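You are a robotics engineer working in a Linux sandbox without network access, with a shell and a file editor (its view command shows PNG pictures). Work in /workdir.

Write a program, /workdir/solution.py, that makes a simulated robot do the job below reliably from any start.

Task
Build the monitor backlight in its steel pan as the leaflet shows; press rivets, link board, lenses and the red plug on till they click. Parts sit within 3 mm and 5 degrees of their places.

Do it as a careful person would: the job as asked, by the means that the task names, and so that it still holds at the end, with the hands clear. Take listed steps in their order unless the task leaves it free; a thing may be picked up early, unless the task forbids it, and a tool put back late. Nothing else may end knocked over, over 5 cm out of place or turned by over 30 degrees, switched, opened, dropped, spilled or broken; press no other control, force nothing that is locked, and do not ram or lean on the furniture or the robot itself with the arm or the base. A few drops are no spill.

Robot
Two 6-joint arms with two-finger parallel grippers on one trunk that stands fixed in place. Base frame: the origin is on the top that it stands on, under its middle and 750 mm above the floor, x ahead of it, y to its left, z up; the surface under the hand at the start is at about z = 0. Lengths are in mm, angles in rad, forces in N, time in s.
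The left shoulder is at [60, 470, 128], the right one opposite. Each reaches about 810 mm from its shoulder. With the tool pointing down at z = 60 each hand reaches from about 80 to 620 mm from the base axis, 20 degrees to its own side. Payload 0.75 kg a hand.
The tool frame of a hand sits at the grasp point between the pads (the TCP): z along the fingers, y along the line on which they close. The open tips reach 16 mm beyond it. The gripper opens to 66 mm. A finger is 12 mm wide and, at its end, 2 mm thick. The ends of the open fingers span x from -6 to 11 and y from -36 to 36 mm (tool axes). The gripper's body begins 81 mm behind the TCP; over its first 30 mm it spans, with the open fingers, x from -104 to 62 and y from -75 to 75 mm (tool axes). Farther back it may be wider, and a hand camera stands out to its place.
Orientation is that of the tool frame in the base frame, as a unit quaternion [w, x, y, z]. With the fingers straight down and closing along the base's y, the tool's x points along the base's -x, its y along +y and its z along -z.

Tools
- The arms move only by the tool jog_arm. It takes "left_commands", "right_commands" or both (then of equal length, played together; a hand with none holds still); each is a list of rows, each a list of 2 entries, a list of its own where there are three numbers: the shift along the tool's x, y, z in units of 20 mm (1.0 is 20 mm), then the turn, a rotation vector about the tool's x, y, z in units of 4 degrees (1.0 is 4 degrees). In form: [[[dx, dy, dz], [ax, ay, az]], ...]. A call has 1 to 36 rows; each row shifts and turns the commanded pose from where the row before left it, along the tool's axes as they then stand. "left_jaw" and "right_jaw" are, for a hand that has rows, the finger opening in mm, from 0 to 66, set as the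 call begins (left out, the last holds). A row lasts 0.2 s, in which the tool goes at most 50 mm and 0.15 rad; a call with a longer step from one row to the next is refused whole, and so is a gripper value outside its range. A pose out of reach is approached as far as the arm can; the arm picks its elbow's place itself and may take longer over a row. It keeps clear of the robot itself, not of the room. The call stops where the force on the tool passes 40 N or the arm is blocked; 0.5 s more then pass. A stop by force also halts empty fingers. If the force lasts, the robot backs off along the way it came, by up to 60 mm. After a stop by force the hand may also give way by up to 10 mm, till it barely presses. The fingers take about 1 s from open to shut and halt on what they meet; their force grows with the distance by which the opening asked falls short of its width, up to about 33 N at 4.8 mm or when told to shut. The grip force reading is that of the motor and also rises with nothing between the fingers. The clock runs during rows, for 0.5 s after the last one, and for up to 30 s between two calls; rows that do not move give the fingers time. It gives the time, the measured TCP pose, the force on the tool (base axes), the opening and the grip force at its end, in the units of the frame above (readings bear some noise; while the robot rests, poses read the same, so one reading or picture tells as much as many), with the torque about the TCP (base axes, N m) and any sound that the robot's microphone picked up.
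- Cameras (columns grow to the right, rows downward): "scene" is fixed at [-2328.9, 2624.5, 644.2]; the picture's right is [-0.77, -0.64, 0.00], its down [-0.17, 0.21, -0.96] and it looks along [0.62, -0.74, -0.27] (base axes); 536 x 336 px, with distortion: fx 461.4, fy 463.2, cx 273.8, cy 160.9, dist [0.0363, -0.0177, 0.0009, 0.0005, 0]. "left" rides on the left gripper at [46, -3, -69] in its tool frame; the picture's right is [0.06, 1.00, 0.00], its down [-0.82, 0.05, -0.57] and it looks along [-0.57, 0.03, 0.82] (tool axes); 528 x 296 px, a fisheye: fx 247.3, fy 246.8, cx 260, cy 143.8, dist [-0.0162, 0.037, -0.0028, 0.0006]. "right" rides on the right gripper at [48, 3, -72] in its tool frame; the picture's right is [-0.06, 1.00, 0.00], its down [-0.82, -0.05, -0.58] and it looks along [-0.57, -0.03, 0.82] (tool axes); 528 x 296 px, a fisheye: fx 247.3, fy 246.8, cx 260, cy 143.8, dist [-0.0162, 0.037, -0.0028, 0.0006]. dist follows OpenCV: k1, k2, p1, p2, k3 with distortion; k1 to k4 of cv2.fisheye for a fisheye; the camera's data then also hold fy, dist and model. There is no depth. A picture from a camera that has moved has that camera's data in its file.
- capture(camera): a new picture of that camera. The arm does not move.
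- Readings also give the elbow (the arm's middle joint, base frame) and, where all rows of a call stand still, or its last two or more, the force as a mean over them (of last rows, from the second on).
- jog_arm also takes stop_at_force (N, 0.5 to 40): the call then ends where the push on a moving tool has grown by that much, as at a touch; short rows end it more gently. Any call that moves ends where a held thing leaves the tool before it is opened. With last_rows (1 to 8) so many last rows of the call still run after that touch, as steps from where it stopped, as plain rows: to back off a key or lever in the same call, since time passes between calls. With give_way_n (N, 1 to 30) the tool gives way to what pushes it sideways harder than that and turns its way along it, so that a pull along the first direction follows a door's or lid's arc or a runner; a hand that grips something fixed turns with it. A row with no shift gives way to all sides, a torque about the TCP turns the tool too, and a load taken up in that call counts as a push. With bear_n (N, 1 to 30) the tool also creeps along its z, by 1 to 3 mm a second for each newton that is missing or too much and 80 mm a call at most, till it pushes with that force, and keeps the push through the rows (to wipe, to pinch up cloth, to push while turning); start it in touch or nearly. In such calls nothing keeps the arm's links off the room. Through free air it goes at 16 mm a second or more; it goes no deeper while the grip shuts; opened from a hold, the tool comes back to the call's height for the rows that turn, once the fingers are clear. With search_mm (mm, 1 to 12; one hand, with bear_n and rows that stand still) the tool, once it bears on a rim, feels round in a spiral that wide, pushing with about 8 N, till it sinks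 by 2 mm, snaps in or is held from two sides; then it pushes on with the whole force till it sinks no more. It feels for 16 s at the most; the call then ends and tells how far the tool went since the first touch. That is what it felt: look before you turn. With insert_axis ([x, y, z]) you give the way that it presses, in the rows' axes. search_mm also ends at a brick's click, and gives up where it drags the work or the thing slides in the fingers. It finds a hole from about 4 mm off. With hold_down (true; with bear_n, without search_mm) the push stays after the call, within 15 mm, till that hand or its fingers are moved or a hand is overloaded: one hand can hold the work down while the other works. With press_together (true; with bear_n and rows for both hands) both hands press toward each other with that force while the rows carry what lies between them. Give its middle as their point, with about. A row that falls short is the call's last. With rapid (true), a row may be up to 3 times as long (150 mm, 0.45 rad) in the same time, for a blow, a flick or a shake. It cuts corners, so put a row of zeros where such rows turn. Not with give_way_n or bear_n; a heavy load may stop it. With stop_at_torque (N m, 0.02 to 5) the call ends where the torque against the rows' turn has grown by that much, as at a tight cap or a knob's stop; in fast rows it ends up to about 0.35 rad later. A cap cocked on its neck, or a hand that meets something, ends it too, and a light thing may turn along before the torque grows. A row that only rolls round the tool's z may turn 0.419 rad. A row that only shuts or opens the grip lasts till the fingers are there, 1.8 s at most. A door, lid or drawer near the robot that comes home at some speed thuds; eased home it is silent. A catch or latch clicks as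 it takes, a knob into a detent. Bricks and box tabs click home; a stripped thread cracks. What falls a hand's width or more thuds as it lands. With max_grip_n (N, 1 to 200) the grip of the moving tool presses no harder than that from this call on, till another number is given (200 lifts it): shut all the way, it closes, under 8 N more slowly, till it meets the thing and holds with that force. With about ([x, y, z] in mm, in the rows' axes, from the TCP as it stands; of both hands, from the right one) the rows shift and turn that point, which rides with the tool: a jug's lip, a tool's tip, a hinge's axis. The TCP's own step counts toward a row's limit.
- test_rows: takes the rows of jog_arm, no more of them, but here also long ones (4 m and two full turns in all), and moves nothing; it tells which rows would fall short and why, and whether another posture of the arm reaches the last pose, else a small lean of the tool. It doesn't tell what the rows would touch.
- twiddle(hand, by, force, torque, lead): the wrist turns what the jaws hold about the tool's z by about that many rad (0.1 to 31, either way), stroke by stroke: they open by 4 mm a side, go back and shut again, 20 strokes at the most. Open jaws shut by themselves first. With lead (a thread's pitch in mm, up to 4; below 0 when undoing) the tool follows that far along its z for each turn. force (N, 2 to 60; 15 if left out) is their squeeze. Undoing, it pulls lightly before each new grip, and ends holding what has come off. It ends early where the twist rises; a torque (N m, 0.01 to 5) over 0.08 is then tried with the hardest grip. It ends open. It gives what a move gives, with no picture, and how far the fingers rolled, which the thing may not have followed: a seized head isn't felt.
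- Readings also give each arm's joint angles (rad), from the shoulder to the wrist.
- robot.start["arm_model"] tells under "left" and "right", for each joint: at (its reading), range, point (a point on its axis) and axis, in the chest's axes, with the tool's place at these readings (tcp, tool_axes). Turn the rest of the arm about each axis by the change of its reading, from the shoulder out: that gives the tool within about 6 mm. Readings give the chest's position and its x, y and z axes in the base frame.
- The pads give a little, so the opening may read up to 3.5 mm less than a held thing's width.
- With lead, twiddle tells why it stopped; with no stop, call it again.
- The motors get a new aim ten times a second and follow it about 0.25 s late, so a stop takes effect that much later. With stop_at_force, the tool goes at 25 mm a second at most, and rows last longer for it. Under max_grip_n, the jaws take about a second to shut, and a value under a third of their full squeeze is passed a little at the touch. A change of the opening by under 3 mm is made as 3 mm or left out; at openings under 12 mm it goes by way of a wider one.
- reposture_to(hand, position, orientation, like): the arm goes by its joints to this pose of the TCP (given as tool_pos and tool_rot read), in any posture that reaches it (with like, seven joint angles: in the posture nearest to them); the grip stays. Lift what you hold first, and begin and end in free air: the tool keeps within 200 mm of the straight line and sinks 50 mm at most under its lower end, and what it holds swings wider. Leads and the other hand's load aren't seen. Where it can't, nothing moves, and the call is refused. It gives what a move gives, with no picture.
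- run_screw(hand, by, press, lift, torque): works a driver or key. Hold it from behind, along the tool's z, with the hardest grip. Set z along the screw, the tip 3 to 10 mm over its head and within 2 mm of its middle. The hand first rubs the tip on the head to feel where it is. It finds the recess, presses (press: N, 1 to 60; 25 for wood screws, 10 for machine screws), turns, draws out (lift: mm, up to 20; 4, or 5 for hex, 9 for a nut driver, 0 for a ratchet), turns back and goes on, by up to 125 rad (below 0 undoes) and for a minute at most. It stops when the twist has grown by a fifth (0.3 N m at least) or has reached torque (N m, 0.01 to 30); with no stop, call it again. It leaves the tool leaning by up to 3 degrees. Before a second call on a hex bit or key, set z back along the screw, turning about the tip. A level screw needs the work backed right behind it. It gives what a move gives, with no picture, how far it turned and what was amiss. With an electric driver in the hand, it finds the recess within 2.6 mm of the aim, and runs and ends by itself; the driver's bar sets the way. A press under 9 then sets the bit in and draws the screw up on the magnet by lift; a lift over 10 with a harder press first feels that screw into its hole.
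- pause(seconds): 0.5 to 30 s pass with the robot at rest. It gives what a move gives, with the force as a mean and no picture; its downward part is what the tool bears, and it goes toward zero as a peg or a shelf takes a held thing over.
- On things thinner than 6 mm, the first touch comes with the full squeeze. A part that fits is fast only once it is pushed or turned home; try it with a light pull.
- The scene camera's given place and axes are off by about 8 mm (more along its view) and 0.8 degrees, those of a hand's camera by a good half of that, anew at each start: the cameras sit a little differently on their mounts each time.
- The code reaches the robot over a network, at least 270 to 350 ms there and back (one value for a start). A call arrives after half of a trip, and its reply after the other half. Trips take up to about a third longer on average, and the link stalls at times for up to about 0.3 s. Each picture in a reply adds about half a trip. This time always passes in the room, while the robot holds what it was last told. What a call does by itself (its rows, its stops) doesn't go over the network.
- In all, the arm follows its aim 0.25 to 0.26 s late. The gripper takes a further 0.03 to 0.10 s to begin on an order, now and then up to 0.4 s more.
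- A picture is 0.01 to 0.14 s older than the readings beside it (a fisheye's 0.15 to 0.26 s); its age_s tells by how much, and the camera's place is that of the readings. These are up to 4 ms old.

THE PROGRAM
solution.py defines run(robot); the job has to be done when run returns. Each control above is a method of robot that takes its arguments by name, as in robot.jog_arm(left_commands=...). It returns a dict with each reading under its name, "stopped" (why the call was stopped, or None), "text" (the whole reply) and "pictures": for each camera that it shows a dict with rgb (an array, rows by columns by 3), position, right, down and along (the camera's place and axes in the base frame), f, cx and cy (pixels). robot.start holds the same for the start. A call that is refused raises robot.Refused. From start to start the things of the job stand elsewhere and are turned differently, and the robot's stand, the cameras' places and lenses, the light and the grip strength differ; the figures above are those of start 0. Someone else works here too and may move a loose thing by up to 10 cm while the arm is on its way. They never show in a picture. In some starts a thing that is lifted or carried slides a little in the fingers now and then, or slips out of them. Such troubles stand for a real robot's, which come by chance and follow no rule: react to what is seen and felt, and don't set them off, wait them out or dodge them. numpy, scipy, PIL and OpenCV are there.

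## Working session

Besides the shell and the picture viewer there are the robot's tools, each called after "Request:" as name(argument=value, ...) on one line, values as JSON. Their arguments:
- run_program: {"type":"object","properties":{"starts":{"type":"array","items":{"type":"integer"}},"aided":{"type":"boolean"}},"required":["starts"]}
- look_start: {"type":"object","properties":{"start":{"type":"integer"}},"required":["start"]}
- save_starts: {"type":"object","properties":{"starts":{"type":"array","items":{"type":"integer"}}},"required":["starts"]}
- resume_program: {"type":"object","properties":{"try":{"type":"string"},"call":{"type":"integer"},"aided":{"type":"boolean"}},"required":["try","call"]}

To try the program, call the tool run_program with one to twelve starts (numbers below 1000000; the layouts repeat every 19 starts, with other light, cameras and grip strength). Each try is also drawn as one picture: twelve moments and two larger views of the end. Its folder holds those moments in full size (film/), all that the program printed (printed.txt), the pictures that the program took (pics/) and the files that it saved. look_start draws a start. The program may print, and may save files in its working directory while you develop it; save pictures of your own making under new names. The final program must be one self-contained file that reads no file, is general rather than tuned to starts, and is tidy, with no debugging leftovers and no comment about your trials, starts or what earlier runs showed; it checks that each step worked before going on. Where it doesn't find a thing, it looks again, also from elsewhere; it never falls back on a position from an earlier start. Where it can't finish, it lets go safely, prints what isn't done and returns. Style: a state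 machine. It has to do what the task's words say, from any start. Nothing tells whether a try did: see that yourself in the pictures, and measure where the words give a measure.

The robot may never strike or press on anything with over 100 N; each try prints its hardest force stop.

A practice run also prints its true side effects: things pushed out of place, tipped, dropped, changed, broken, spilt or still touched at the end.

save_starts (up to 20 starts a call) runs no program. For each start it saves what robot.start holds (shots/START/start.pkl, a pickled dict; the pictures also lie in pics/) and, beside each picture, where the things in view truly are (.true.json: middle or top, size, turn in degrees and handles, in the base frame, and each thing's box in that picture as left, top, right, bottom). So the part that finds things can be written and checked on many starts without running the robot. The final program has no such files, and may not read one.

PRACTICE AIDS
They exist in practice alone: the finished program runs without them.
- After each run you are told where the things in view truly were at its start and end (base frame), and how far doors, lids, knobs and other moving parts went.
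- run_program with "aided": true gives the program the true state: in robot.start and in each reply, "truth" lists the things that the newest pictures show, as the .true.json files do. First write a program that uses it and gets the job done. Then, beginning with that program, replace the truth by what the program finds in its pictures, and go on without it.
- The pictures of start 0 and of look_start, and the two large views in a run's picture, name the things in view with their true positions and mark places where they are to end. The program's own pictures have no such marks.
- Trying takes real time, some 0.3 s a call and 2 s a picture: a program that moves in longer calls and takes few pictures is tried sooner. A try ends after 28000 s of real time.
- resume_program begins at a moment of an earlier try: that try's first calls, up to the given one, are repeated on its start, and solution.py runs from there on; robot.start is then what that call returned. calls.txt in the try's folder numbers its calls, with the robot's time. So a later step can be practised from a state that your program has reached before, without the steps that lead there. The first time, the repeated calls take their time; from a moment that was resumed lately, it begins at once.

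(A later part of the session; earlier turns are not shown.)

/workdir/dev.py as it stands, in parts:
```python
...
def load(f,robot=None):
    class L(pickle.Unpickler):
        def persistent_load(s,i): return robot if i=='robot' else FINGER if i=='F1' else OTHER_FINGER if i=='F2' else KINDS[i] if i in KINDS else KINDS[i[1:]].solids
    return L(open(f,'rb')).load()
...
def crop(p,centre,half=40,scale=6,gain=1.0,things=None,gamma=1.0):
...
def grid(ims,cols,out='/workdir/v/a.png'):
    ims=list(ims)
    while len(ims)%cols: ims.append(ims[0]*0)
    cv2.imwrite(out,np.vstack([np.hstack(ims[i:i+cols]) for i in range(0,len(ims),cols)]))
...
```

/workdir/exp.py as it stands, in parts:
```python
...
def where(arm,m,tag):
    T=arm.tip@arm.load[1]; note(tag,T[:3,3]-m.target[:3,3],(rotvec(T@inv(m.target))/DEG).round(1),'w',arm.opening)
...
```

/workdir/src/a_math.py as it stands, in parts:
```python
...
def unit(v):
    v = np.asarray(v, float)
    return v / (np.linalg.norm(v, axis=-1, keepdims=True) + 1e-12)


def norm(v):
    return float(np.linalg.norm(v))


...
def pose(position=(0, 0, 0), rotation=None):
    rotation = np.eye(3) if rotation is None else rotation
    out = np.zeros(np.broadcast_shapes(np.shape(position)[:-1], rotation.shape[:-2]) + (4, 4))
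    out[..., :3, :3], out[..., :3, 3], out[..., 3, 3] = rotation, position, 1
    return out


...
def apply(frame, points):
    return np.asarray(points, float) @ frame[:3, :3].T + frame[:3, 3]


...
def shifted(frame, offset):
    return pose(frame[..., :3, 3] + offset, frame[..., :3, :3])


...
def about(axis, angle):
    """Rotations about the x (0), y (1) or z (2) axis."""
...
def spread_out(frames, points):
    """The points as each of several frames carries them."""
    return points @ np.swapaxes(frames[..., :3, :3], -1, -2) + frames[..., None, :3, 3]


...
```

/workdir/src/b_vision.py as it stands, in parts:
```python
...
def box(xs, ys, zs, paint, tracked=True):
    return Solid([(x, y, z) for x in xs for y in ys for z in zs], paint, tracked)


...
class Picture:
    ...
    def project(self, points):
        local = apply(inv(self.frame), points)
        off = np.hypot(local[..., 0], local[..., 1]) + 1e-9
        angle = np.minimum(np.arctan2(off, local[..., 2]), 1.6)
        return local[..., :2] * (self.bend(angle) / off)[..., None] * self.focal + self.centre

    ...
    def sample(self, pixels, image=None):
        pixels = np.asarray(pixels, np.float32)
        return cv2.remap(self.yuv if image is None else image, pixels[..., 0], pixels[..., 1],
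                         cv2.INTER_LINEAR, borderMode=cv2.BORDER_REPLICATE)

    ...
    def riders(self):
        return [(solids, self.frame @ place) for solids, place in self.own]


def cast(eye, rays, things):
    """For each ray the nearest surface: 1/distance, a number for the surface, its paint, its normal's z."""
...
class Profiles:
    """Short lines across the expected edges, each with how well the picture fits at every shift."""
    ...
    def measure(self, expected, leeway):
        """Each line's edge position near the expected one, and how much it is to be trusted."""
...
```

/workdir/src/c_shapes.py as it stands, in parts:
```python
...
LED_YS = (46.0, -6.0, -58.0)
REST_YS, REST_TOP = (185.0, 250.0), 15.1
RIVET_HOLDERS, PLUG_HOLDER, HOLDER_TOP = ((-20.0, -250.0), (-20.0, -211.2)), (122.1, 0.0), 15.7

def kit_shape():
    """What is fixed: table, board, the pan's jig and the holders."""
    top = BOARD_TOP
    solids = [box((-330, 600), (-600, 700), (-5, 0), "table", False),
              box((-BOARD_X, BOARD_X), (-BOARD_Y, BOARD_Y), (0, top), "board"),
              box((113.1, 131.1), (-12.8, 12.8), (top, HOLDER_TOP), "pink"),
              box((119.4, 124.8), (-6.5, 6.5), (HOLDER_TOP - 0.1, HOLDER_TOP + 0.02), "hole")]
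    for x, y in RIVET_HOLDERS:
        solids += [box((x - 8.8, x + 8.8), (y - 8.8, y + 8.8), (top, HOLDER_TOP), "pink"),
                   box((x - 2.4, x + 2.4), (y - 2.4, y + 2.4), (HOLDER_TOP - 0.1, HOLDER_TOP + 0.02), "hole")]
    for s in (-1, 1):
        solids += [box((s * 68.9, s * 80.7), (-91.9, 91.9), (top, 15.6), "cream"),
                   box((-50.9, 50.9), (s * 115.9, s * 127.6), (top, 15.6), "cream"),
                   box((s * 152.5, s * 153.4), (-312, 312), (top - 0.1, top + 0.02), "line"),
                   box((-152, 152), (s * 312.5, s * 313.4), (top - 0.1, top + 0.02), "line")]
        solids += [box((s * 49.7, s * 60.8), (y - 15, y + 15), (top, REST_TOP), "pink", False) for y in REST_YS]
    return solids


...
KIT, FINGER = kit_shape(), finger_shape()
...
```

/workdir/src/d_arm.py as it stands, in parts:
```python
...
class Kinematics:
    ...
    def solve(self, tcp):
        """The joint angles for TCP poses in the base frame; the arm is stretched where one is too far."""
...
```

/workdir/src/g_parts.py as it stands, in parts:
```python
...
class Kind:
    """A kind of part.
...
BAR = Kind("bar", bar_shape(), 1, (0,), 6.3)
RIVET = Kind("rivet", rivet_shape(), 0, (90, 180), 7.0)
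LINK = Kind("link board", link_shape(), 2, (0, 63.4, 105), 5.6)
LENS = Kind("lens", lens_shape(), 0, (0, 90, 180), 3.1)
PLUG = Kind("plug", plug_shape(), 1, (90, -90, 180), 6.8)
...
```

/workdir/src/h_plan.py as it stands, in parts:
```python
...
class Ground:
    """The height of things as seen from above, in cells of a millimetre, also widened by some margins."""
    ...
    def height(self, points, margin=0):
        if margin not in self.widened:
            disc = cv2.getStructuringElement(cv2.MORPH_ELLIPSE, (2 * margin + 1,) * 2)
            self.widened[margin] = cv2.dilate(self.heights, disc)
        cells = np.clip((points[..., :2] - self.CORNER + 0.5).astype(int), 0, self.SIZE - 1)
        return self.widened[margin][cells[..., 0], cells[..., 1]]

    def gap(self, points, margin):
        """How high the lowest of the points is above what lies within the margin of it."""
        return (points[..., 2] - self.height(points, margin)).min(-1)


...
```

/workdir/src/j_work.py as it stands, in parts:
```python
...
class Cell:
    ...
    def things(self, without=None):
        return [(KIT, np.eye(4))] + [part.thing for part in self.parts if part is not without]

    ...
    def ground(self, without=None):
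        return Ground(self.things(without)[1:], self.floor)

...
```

View /workdir/v/a.png

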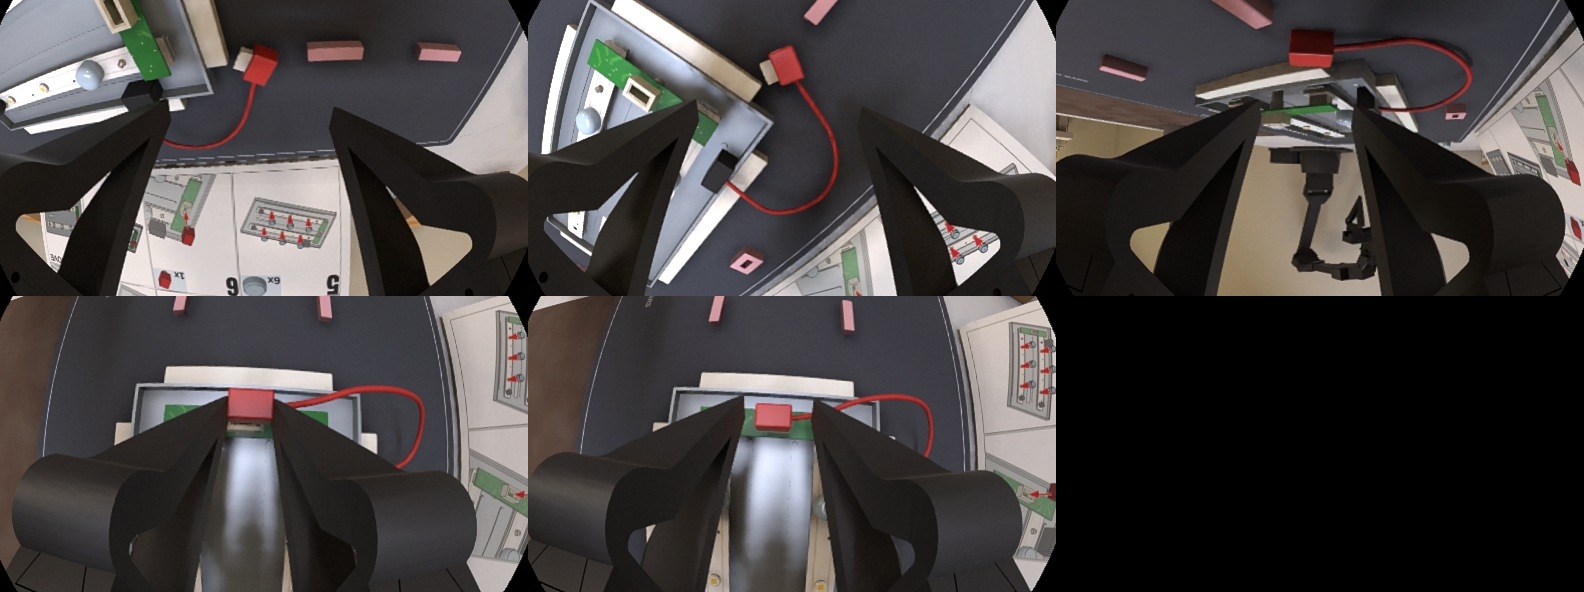

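```bash
cd /workdir
cat > src/i_find.py <<'E'
from h_plan import *
# ---------------------------------------------------------------- finding parts in pictures

TO_HUE = np.array([[0.33, 0.42, 0.25], [-1.0, 1.0, 0.0], [-0.5, -0.5, 1.0]])     # brightness, green, blue
LOOKS = {   # paint, how far its brightness and its hue may stray, and the length and width that it covers
    BAR: ("white", 0.2, 0.05, 196, 14), RIVET: ("black", 0.25, 0.06, 9, 9), LINK: ("green", 0.45, 0.2, 86, 10),
    LENS: ("lens", 0.25, 0.04, 13, 13), PLUG: ("red", 0.45, 0.25, 11, 11),
}


def hues(rgb):
    return np.log(np.maximum(rgb, 0) + 12) @ TO_HUE.T


def stencil(length, width, turn, step):
    """Weights that average over an oblong, or over a disc if it is as wide as long."""
    x = np.arange(-int(length / 2 / step) - 1, int(length / 2 / step) + 2) * step
    along, across = x[:, None] * np.cos(turn) + x * np.sin(turn), x * np.cos(turn) - x[:, None] * np.sin(turn)
    inside = (length / 2 - np.hypot(along, across) if length == width
              else np.minimum(length / 2 - np.abs(along), width / 2 - np.abs(across)))
    weights = np.clip(inside / step + 0.5, 0, 1)
    return weights / weights.sum()


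class Traces:
    """How much each spot of the table looks like each kind of part, rather than like what is known to be there."""
    STEP = 2.0

    def __init__(self, pictures, things, floor):
        xs, ys = np.arange(-250, 251, self.STEP), np.arange(-530, 361, self.STEP)
        self.points = np.stack(np.broadcast_arrays(xs[:, None], ys, 0.0), -1)
        self.open = floor.height(self.points) < 25
        self.points[..., 2] = np.minimum(floor.height(self.points), BOARD_TOP) + 5
        self.weight = np.zeros(self.open.shape)
        self.votes = {kind: np.zeros(self.open.shape) for kind in LOOKS}
        for picture in pictures:
            self.add(picture, things)

    def add(self, picture, things):
        to, pixels = self.points - picture.frame[:3, 3], picture.project(self.points)
        distance = np.linalg.norm(to, axis=-1)
        steepness = -to[..., 2] / distance
        seen = picture.inside(pixels, 4) & (steepness > 0.55) & (distance < 380) & self.open
        paint, up = np.zeros(seen.shape, np.uint8), np.ones(seen.shape)
        _, _, paint[seen], up[seen] = cast(picture.frame[:3, 3], unit(to[seen]), things + picture.riders())
        seen &= cv2.dilate(np.uint8(paint == PAINT_NAMES.index("finger")), np.ones((5, 5))) == 0
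        if not seen.any():
            return
        colour = hues(picture.sample(pixels, picture.rgb))
        known = hues(np.array([p[:3] for p in PAINTS.values()])[paint] * (0.6 + 0.4 * np.clip(up, 0, 1))[..., None])
        light = np.median((colour - known)[seen], 0)
        for number in np.unique(paint[seen]):
            mine = seen & (paint == number)
            if mine.sum() > 1500:
                known[mine] += np.median((colour - known)[mine], 0) - light
        uneven = np.where(seen[..., None], colour - known - light, np.indices(seen.shape).sum(0)[..., None] % 2 * 2 - 1)
        colour -= light + (cv2.medianBlur(np.uint8(np.clip(uneven * 150 + 128.5, 0, 255)), 25) - 128.0) / 150
        low, high = (f(known, np.ones((3, 3))) for f in (cv2.erode, cv2.dilate))
        strange = np.sum(((colour - np.clip(colour, low, high)) / (0.15, 0.03, 0.04)) ** 2, -1)
        weight = seen * steepness ** 2 * (200 / np.maximum(distance, 150)) ** 2
        self.weight += weight
        for kind, (name, shade, tinge, _, _) in LOOKS.items():
            unlike = np.sum(((colour - hues(np.array(PAINTS[name][:3]))) / (shade, tinge, 1.5 * tinge)) ** 2, -1)
            self.votes[kind] += weight * np.clip((np.minimum(strange, 14) - unlike) / 6, 0, 1)

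    def covers(self, point):
        cell = np.rint((point[:2] - self.points[0, 0, :2]) / self.STEP).astype(int)
        return self.weight[tuple(np.clip(cell, 0, np.array(self.open.shape) - 1))] > 0.3

    def peaks(self, kind, most):
        """The likeliest places of this kind of part, as (score, middle, heading of its length)."""
        length, width = LOOKS[kind][3:]
        turns = np.arange(36) * np.pi / 36 if length > width else [0.0]
        share = self.votes[kind] / (self.weight + 0.1)
        scores = np.array([cv2.filter2D(share, -1, stencil(length, width, turn, self.STEP)) for turn in turns])
        best, found = scores.max(0), []
        for _ in range(most):
            cell = np.unravel_index(best.argmax(), best.shape)
            turn, to = turns[scores[(slice(None), *cell)].argmax()], self.points - self.points[cell]
            top = (best > 0.93 * best[cell]) & (np.linalg.norm(to, axis=-1) < 6)
            found.append((best[cell], self.points[top].mean(0) if top.any() else self.points[cell], turn))
            along, across, _ = np.moveaxis(np.abs(to @ about(2, turn)), -1, 0)
            best = np.where((along < length + 2) & (across < width + 2 + 0.1 * length), 0, best)
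        return found


def dropped(kind, place, ground):
    """The pose lowered onto the ground, and tipped as far as that lets it sink."""
    middle = apply(place, kind.middle)
    tips = np.array([0, 1, 2, 3.5, 5, 7, 10, 14, 18, 23, 28, 32, 36, 40, 44]) * DEG
    ways = about(2, np.arange(8) * np.pi / 4)[:, None]
    turns = (ways @ about(0, tips) @ np.swapaxes(ways, -1, -2)).reshape(-1, 3, 3)
    places = pose(middle, turns) @ pose(-middle) @ place
    gaps = ground.gap(spread_out(places, kind.points), 0)
    best = np.argmax(gaps - 1.5 * np.tile(tips, 8))
    return shifted(places[best], -gaps[best] * EZ)


def guesses_for(kind, middle, ground, heading=0.0):
    """The ways in which a part may lie with its middle about here; the heading is that of a long part."""
    holders = {RIVET: RIVET_HOLDERS, PLUG: [PLUG_HOLDER]}.get(kind, [])
    guesses = [pose((*holder, HOLDER_TOP), about(2, np.pi / 2)) for holder in holders if norm(middle[:2] - holder) < 14]
    for rest in kind.rests:
        level = abs(rest[2, 2]) > 0.9
        if kind is BAR:
            turns = [heading - np.pi / 2, heading + np.pi / 2]
        elif kind is LINK:
            turns = [heading, heading + np.pi][:2 - level]
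        else:
            turns = [0] if level and not kind.turns else np.arange(12) * np.pi / 6
        guesses += [dropped(kind, pose((*middle[:2], 0), about(2, turn)) @ rest, ground) for turn in turns]
    return guesses


def refine(kind, place, pictures, others, sigma=(1.5, 1.5, 0.7, 0.05, 0.05, 0.1), stages=((1, 3), (1, 2)), most=300):
    """The pose near this one that fits the pictures best, and that fit."""
    fit = Fit(pictures, [(kind.solids, place)], others, pose(apply(place, kind.middle)), sigma, stages, 2.5, most)
    return fit.motion @ place, fit


def locate(kind, guesses, pictures, others):
    """Tries all guesses roughly and the best ones closely. Gives (pose, fit) pairs, the best first."""
    rough = [refine(kind, g, pictures, others, (3, 3, 1, 0.1, 0.1, 0.25), ((2, 5), (1, 3)), 120) for g in guesses]
    rough.sort(key=lambda entry: -entry[1].support)
    fine = [refine(kind, place, pictures, others) for place, _ in rough[:5]]
    return sorted(fine, key=lambda entry: -entry[1].support)
E
cat >> dev.py <<'E'
def surveys():
    fs=glob.glob('/workdir/runs/019_start*/at41.pkl')+glob.glob('/workdir/runs/020_start*/at41.pkl')
    return sorted(((int(f.split('start')[1].split('/')[0]),f) for f in fs),key=lambda e:e[0]%19)
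_layout=layout
def layout(s):
    extra={9:[(LENS,np.array([106,-106,12.]),{'yaw':0}),(RIVET,np.array([94,-66,13.]),{'yaw':48})],10:[(LENS,np.array([104,-34,12.]),{'yaw':0})]}
    return _layout(s)+extra.get(s%19,[])
E
cat > t19.py <<'E'
from dev import *
for S,f in surveys():
    c=load(f); t0=time.time(); T=Traces(c.pictures[-8:] if len(sys.argv)>1 else c.pictures,[(KIT,np.eye(4)),c.pan.thing],c.floor); t1=time.time()-t0; out=[]
    tr=layout(S)+[(BAR,np.array([0,y,19.]),0) for y in REST_YS]
    for k,n in ((BAR,2),(RIVET,2),(LINK,1),(LENS,6),(PLUG,1)):
        P=T.peaks(k,n+3); d=[min(norm((m-p)[:2]) for kk,p,_ in tr if kk is k) for s,m,h in P]; lim=12 if k in(BAR,LINK) else 8
        good=[(s,e) for (s,m,h),e in zip(P,d) if e<lim]; bad=[(s,m) for (s,m,h),e in zip(P,d) if e>=lim]
        out.append(f"{k.name[:3]} {len(good)}/{n} {min([g[0] for g in good] or [0]):.2f} e{max([g[1] for g in good] or [0]):.0f} |{bad[0][0]:.2f}"+(str(bad[0][1][:2].astype(int)) if bad[0][0]>.25 else ''))
    print(S%19,'  '.join(out),round(t1,1))
E
python3 t19.py
```

```text
0 bar 2/2 0.87 e4 |0.21  riv 1/2 0.83 e2 |0.69[-153  312]  lin 1/1 0.79 e3 |0.32[-126 -261]  len 6/6 0.78 e4 |0.69[-28 186]  plu 1/1 0.95 e6 |0.80[ 42 135] 0.9
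1 bar 2/2 0.84 e4 |0.21  riv 2/2 0.64 e3 |0.76[ -21 -216]  lin 1/1 0.80 e3 |0.33[-108 -218]  len 6/6 0.92 e3 |0.61[-27 181]  plu 1/1 0.95 e5 |0.77[ 66 141] 0.8
2 bar 2/2 0.83 e4 |0.20  riv 2/2 0.73 e4 |0.71[ -20 -216]  lin 1/1 0.76 e3 |0.32[ -39 -261]  len 6/6 0.79 e1 |0.70[-83 185]  plu 1/1 0.96 e6 |0.52[121  60] 0.8
3 bar 2/2 0.86 e6 |0.21  riv 2/2 0.88 e3 |0.73[ 22 238]  lin 1/1 0.77 e2 |0.31[ -91 -236]  len 6/6 0.90 e2 |0.73[-35 188]  plu 1/1 0.92 e3 |0.36[89 56] 0.8
4 bar 2/2 0.82 e2 |0.21  riv 2/2 0.82 e4 |0.72[ -20 -216]  lin 1/1 0.79 e3 |0.33[-108 -217]  len 6/6 0.81 e1 |0.82[-82 185]  plu 1/1 0.96 e5 |0.83[ 64 143] 0.8
5 bar 2/2 0.86 e6 |0.21  riv 1/2 0.70 e1 |0.72[ 38 238]  lin 1/1 0.76 e2 |0.26[ -76 -369]  len 6/6 0.71 e3 |0.75[-35 185]  plu 1/1 0.97 e3 |0.55[80 97] 0.8
6 bar 2/2 0.84 e4 |0.20  riv 2/2 0.67 e4 |0.69[ -21 -216]  lin 1/1 0.78 e2 |0.31[ -78 -291]  len 6/6 0.81 e1 |0.76[ 79 253]  plu 1/1 0.97 e2 |0.61[122 110] 0.8
7 bar 2/2 0.84 e4 |0.23  riv 2/2 0.80 e3 |0.72[ -21 -216]  lin 1/1 0.81 e2 |0.32[-108 -218]  len 6/6 0.89 e2 |0.81[-83 181]  plu 1/1 0.97 e3 |0.54[91 35] 0.8
8 bar 2/2 0.80 e4 |0.21  riv 1/2 0.71 e3 |0.84[-18 236]  lin 1/1 0.80 e1 |0.33[ -91 -236]  len 6/6 0.86 e4 |0.76[-31 182]  plu 1/1 0.97 e4 |0.58[ 64 151] 0.8
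9 bar 1/2 0.90 e4 |0.72[ 14 251]  riv 2/2 0.65 e3 |0.76[ -22 -216]  lin 1/1 0.76 e1 |0.29[ -77 -355]  len 6/6 0.74 e2 |0.74[-24 183]  plu 1/1 0.94 e5 |0.68[118  42] 0.9
10 bar 2/2 0.83 e4 |0.19  riv 1/2 0.94 e4 |0.75[ -21 -216]  lin 1/1 0.69 e0 |0.17  len 6/6 0.94 e1 |0.71[-32 254]  plu 1/1 0.97 e4 |0.54[ 62 154] 0.8
11 bar 2/2 0.87 e4 |0.22  riv 2/2 0.57 e3 |0.64[ -21 -216]  lin 1/1 0.60 e4 |0.18  len 6/6 0.94 e1 |0.75[-28 187]  plu 1/1 0.96 e7 |0.56[119  97] 0.8
12 bar 2/2 0.85 e4 |0.19  riv 2/2 0.59 e4 |0.71[ -23 -216]  lin 1/1 0.41 e1 |0.11  len 6/6 0.94 e1 |0.58[-28 184]  plu 1/1 0.94 e6 |0.58[124 -23] 0.8
13 bar 2/2 0.86 e4 |0.19  riv 2/2 0.89 e3 |0.72[ -20 -216]  lin 1/1 0.78 e2 |0.33[ -80 -204]  len 6/6 0.82 e1 |0.63[-29 184]  plu 1/1 0.97 e5 |0.52[ 55 162] 0.8
14 bar 2/2 0.85 e4 |0.20  riv 2/2 0.61 e3 |0.67[ -21 -216]  lin 1/1 0.72 e1 |0.21  len 6/6 0.72 e1 |0.73[-27 186]  plu 1/1 0.95 e2 |0.32[86 61] 0.8
```

```bash
cd /workdir; cat >> src/i_find.py <<'E'


def best_views(pictures, point, count):
    """The pictures that show a point best."""
    rated = []
    for picture in pictures:
        around, eye = point + 9 * np.r_[np.eye(3)[:2], -np.eye(3)[:2]], picture.frame[:3, 3]
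        if picture.inside(picture.project(around), 6).all() and not cast(eye, unit(around - eye), picture.riders())[0].any():
            rated.append(((eye - point)[2] ** 0.5 / norm(eye - point) ** 1.5, len(rated), picture))
    return [picture for _, _, picture in sorted(rated, reverse=True)[:count]]
E
cat > t19.py <<'E'
from dev import *
for S,f in surveys()[int(sys.argv[1])::2]:
    c=load(f); t0=time.time(); things=c.things(); T=Traces(c.pictures,things,c.floor); out=[]
    tr=layout(S)
    for k,n in ((LINK,1),(PLUG,1),(LENS,6),(RIVET,2)):
        P=T.peaks(k,n+(4 if k is RIVET else 2)); row=[]
        for s,m,h in P:
            if s<.25: continue
            pl,fit=locate(k,guesses_for(k,m,c.floor,h),best_views(c.pictures,m,3),things)[0]; mid=apply(pl,k.middle)
            e=min(norm(mid-p) for kk,p,_ in tr if kk is k); row.append(f"{'+' if e<2.5 else '~' if e<10 else '-'}{s*100:.0f}/{fit.support*100:.0f}")
        out.append(k.name[:3]+' '+' '.join(row))
    print(S%19,' '.join(out),round(time.time()-t0))
E
export OMP_NUM_THREADS=1 OPENBLAS_NUM_THREADS=1; python3 t19.py 0 > v/0.txt & python3 t19.py 1 > v/1.txt; wait; cat v/0.txt v/1.txt
```

```text
0 lin +79/91 -32/28 -32/30 plu +95/69 -80/36 -36/34 len +95/62 +95/82 +94/77 ~81/57 ~80/62 +78/50 -47/49 -39/50 riv +83/67 -68/43 -67/61 -57/50 -56/50 -56/48 11
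2 lin +76/87 -32/22 -32/17 plu +96/91 -52/25 -51/35 len +97/83 +97/98 +97/72 +96/73 +93/71 +79/63 -56/75 -42/64 riv +92/84 +73/55 -71/26 -61/31 -56/93 -49/42 11
4 lin +79/90 -33/28 -33/12 plu +96/97 ~83/50 -58/31 len +97/80 +96/75 +95/77 +95/90 +81/64 +81/57 -48/46 -35/49 riv +89/82 +82/68 -72/39 -59/100 -53/45 -49/42 10
6 lin +78/88 -31/21 -30/19 plu +97/89 -61/38 -57/30 len +98/89 +95/69 +95/81 ~94/46 +89/62 +81/79 -38/62 -36/61 riv +75/88 -69/21 +67/79 -60/95 -54/37 -50/46 11
8 lin +80/90 -33/26 -33/14 plu +97/86 -58/49 -55/53 len +97/88 +96/76 +95/71 ~95/78 ~90/49 ~86/60 -37/55 -36/55 riv -76/64 -72/0 +71/65 -71/73 -69/62 -68/60 10
10 lin +69/75 plu +97/82 -54/39 -47/55 len +97/76 +97/60 ~95/50 ~94/44 +94/78 +94/90 -36/50 -36/48 riv +94/81 -76/25 -67/100 +60/79 -58/47 -53/47 10
12 lin +41/84 plu +94/86 -58/43 -53/41 len +98/100 +97/88 +97/100 +97/75 +95/79 +94/84 -36/56 -29/49 riv +76/75 -71/32 +59/71 -58/100 -56/41 -53/46 11
14 lin +72/76 plu +95/88 -32/48 -26/46 len +97/84 +96/78 +96/97 +93/70 +80/78 -72/26 -48/53 -37/52 riv +86/73 -67/25 ~61/64 -57/55 -57/62 -56/53 10
1 lin +80/94 -33/19 -33/13 plu +95/90 ~77/44 -57/31 len +97/79 +96/91 ~95/49 +94/73 +94/57 +92/77 -36/52 -33/59 riv +90/98 -76/22 +64/83 -54/44 -48/100 -47/42 11
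3 lin +77/91 -31/27 -30/20 plu +92/91 -36/36 -25/52 len +98/71 +96/63 +95/79 +95/73 ~93/46 +90/79 -37/60 -34/60 riv +91/89 +88/82 -69/37 -66/86 -63/46 -60/38 11
5 lin +76/84 -26/23 plu +97/86 -55/50 -53/58 len +96/59 +95/82 +87/66 +82/55 +81/57 +71/68 -38/55 -37/49 riv -71/39 +70/65 -65/100 ~65/46 -62/53 -61/53 10
7 lin +81/86 -32/29 -32/12 plu +97/85 -54/46 -51/34 len +97/91 +96/83 +96/91 +96/82 +94/83 +89/59 -44/68 -35/54 riv +93/78 ~80/57 -72/23 -58/90 -55/52 -53/50 11
9 lin +76/87 -29/21 -29/28 plu +94/92 -68/35 -57/31 len +96/74 +96/78 +96/78 +94/74 +91/82 +74/53 -49/64 -37/54 riv +89/60 -76/25 +65/58 -63/42 -59/63 -58/66 11
11 lin +60/78 plu +96/89 -56/35 -49/37 len +96/81 +96/59 +96/80 +95/73 ~95/62 ~94/43 -34/52 -30/54 riv +76/76 -64/41 +57/88 -54/53 -53/100 -46/53 10
13 lin +78/98 -33/30 -32/27 plu +97/94 -54/36 -52/41 len +97/94 +97/72 +97/67 +96/83 +96/76 +82/70 -53/48 -38/48 riv +93/92 +89/83 -72/54 -59/43 -57/44 -56/48 11
```

```bash
cd /workdir; cat > t20.py <<'E'
from dev import *
ims=[]
for S,f in surveys():
    if S%19 not in (0,5,8,11,14,10): continue
    c=load(f); P=[p for k,p,_ in layout(S) if k is RIVET]+[np.array(p) for p in ((-21,-216,12.),(22,238,12.))]
    for p in P: ims.append(crop(best_views(c.pictures,p,1)[0],p,22,4,1.6,None,.8))
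grid(ims,8)
E
python3 t20.py
```

```text
(no output)
```

View /workdir/v/a.png

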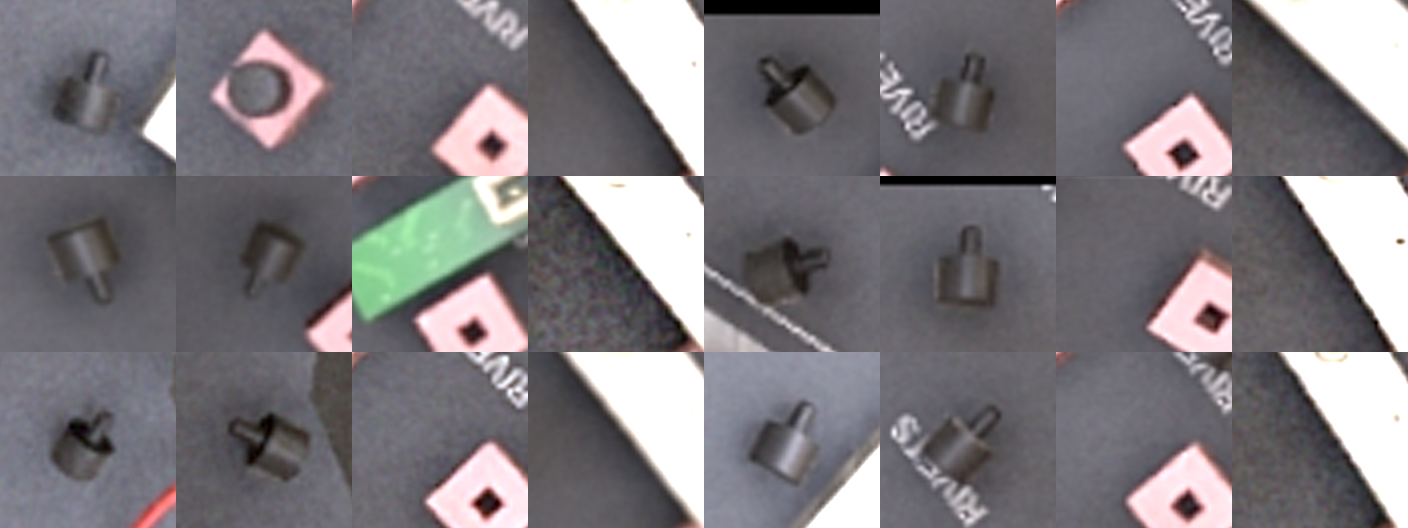

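```bash
cd /workdir; cat > t20.py <<'E'
from dev import *
# centres of the pink things, seen from nearly straight above
for name,ce,half in (('h1',(-20,-250),16),('h2',(-20,-208),18),('ph',(122,0),20),('r1',(55,185),22),('r2',(-55,185),22)):
    R=[]
    for S,f in surveys()[:8]:
        c=load(f)
        for p in best_views(c.pictures,np.array([*ce,15.7]),1):
            sol=[s for s in KIT if s.paint in (PAINT_NAMES.index('pink'),PAINT_NAMES.index('hole')) and norm(s.centre[:2]-ce)<12]
            for s in sol: s.tracked=True
            rest=[s for s in KIT if s not in sol]
            best=max((refine(Kind('x',sol,1,(),0),pose((0,dy,0)),[p],[(rest,np.eye(4))]+c.things()[1:],(3,3,.05,.001,.001,.01),((2,5),(1,3),(1,2))) for dy in (0,6)),key=lambda e:e[1].support)
            R.append(np.r_[apply(best[0],sol[0].centre)[:2],best[1].support])
    print(name,np.median(R,0),np.std(R,0))
E
python3 t20.py
```

```text
h1 [ -19.94 -249.89    0.93] [0.1  0.08 0.1 ]
h2 [ -19.87 -199.85    1.  ] [0.05 3.74 0.16]
ph [122.08   0.08   0.94] [0.03 0.07 0.01]
r1 [ 51.53 185.01   0.69] [1.14 0.08 0.07]
r2 [-51.67 185.     0.72] [0.47 0.03 0.05]
```

```bash
cd /workdir; cat > t20.py <<'E'
from dev import *
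from scipy.optimize import minimize
C=[load(f) for S,f in surveys()[1:6]]
def fitbox(name,paint,x0,skip):
    rest=[s for s in KIT if not skip(s)]; ce=np.array([np.mean(x0[:2]),np.mean(x0[2:4]),x0[4]]); x=np.array(x0,float)
    views=[(c,p) for c in C for p in best_views(c.pictures,ce,4)]
    mk=lambda x:box(x[:2],x[2:4],(7,x[4]),paint)
    for reach in (4,3,2,2):
        A=[];b=[];w=[]
        for c,p in views:
            L=Profiles(p,[([mk(x)],np.eye(4))],[(rest,np.eye(4))]+c.things()[1:],reach,2,200)
            if not len(L.points): continue
            f,wt=L.measure(np.zeros(len(L.points)),reach/2); J=[]
            for k,(ax,) in enumerate(((0,),(0,),(1,),(1,),(2,))):
                on=np.abs(L.points[:,ax]-x[k])<.01; J.append(np.sum((p.project(L.points+.1*np.eye(3)[ax])-L.pixels)*L.normals,1)*10*on)
            A.append(np.array(J).T); b.append(f); w.append(wt)
        A,b,w=np.vstack(A),np.hstack(b),np.hstack(w); x+=np.linalg.solve(A.T@(A*w[:,None])+np.eye(5),A.T@(w*b))
    print(name,x,'in',np.mean(np.abs(b)<.8).round(2))
near=lambda x,y:(lambda s:norm(s.centre[:2]-(x,y))<14 and s.radius<120)
fitbox('rest','pink',(46,54,170,200,15),near(55,185)); fitbox('rest','pink',(-54,-46,235,265,15),near(-55,250))
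fitbox('hold','pink',(-29,-11,-209,-191,15.7),near(-20,-210)); fitbox('jig','cream',(68.9,80.7,-91.9,91.9,15.6),near(75,0)); fitbox('jig','cream',(-50.9,50.9,115.9,127.6,15.6),near(0,122))
E
python3 t20.py
```

```text
rest [ 45.92  54.04 169.91 200.01  14.69] in 0.86
rest [-53.88 -45.74 234.34 264.9   14.96] in 0.79
hold [ -28.65  -11.13 -208.78 -191.1    15.63] in 0.94
jig [ 69.32  80.56 -91.18  92.04  16.71] in 0.86
jig [-51.33  50.8  116.07 127.91  15.62] in 0.81
```

```bash
cd /workdir; python3 - <<'E'
s=open('src/c_shapes.py').read()
s=s.replace("(-20.0, -211.2)","(-20.0, -200.0)").replace('box((s * 49.7, s * 60.8), (y - 15, y + 15), (top, REST_TOP), "pink", False)','box((s * 46, s * 54), (y - 15, y + 15), (top, REST_TOP), "pink")').replace("(185.0, 250.0), 15.1","(185.0, 250.0), 15.0")
open('src/c_shapes.py','w').write(s)
E
cat > t19.py <<'E'
from dev import *
import i_find
for S,f in surveys()[int(sys.argv[1])::2]:
    c=load(f); t0=time.time(); things=c.things(); T=Traces(c.pictures,things,c.floor); out=[]; tr=layout(S); base=Ground([(KIT,np.eye(4)),c.pan.thing])
    for k,n in ((RIVET,2),):
        P=T.peaks(k,7); row=[]
        for s,m,h in P:
            pl,fit=locate(k,guesses_for(k,m,base,h),best_views(c.pictures,m,3),things)[0]; mid=apply(pl,k.middle)
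            e=min(norm(mid-p) for kk,p,_ in tr if kk is k); row.append(f"{'+' if e<2.5 else '~' if e<10 else '-'}{s*100:.0f}/{fit.support*100:.0f}/{fit.count}"+(str(m[:2].astype(int)) if e>10 and len(row)<4 else ''))
        out.append(' '.join(row))
    print(S%19,' '.join(out))
E
export OMP_NUM_THREADS=1 OPENBLAS_NUM_THREADS=1; python3 t19.py 0 > v/0.txt & python3 t19.py 1 > v/1.txt; wait; cat v/0.txt v/1.txt
```

```text
0 +83/67/121 -67/61/46[-154  311] -57/50/48[-142  316] -56/50/34[-94 316] -56/48/88 -51/41/46 -50/58/78
2 +92/84/95 +73/55/116 -61/31/103[ -77 -302] -56/60/97[65 69] -48/47/64 -46/40/60 -46/42/92
4 +89/82/85 +82/68/107 -59/55/108[64 66] -50/54/67[ 62 238] -49/47/36 -44/46/97 -42/28/100
6 +75/88/100 +67/79/100 -60/70/103[65 67] -50/52/83[ 39 239] -49/46/103 -49/41/94 -48/47/114
8 -76/64/67[-18 237] -73/0/0[ 65 238] +71/65/96 -71/73/22[ 84 239] -69/64/45 -68/60/48 -67/54/108
10 +94/81/121 -67/64/111[65 69] +60/79/107 -57/61/72[ 61 238] -53/47/74 -52/46/71 -48/52/75
12 +76/75/97 +59/71/95 -58/59/99[65 67] -56/47/74[ 82 239] -50/53/85 -49/63/63 -47/45/65
14 +86/73/128 ~61/65/92 -56/53/107[-57 118] -54/60/86[ 63 238] -54/63/63 -53/63/86 -50/63/54
1 +90/98/54 +64/83/108 -54/38/60[ 99 313] -48/64/106[65 65] -47/49/43 -45/34/99 -44/44/117
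3 +91/89/74 +88/82/114 -66/51/100[62 66] -63/41/80[ 22 238] -60/38/80 -55/55/65 -53/49/77
5 +70/65/124 ~65/48/101 -65/53/116[61 66] -60/56/70[ 62 238] -57/48/84 -52/48/90 -52/54/70
7 +93/78/91 ~79/57/108 -58/64/104[65 69] -55/52/48[-154  311] -52/52/65 -51/57/84 -50/61/79
9 +89/60/110 +65/58/125 -59/62/66[68 68] -58/51/82[ 39 238] -58/66/35 -54/69/55 -45/44/62
11 +76/76/121 +57/88/122 -54/61/114[ 56 118] -53/62/91[65 66] -46/43/121 -44/55/106 -44/43/42
13 +93/92/93 +89/83/115 -58/51/65[ 62 239] -56/48/42[ 14 239] -56/58/64 -55/44/88 -55/65/100
```

```bash
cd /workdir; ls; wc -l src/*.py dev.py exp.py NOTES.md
```

```text
NOTES.md
__pycache__
base.py
crop.py
dev.py
exp.py
fing.pkl
fing2.pkl
geo.py
kit1.pkl
lay.py
mont.py
pics
runs
shots
solution.py
src
start0
t1.py
t10.py
t11.py
t12.py
t13.py
t14.py
t15.py
t16.py
t17.py
t18.py
t19.py
t2.py
t20.py
t3.py
t4.py
t5.py
t6.py
t7.py
t8.py
t9.py
v
   93 src/a_math.py
  305 src/b_vision.py
  101 src/c_shapes.py
   95 src/d_arm.py
  150 src/e_move.py
  116 src/f_cell.py
  139 src/g_parts.py
  165 src/h_plan.py
  136 src/i_find.py
  169 src/j_work.py
   95 dev.py
   63 exp.py
   30 NOTES.md
 1657 total
```

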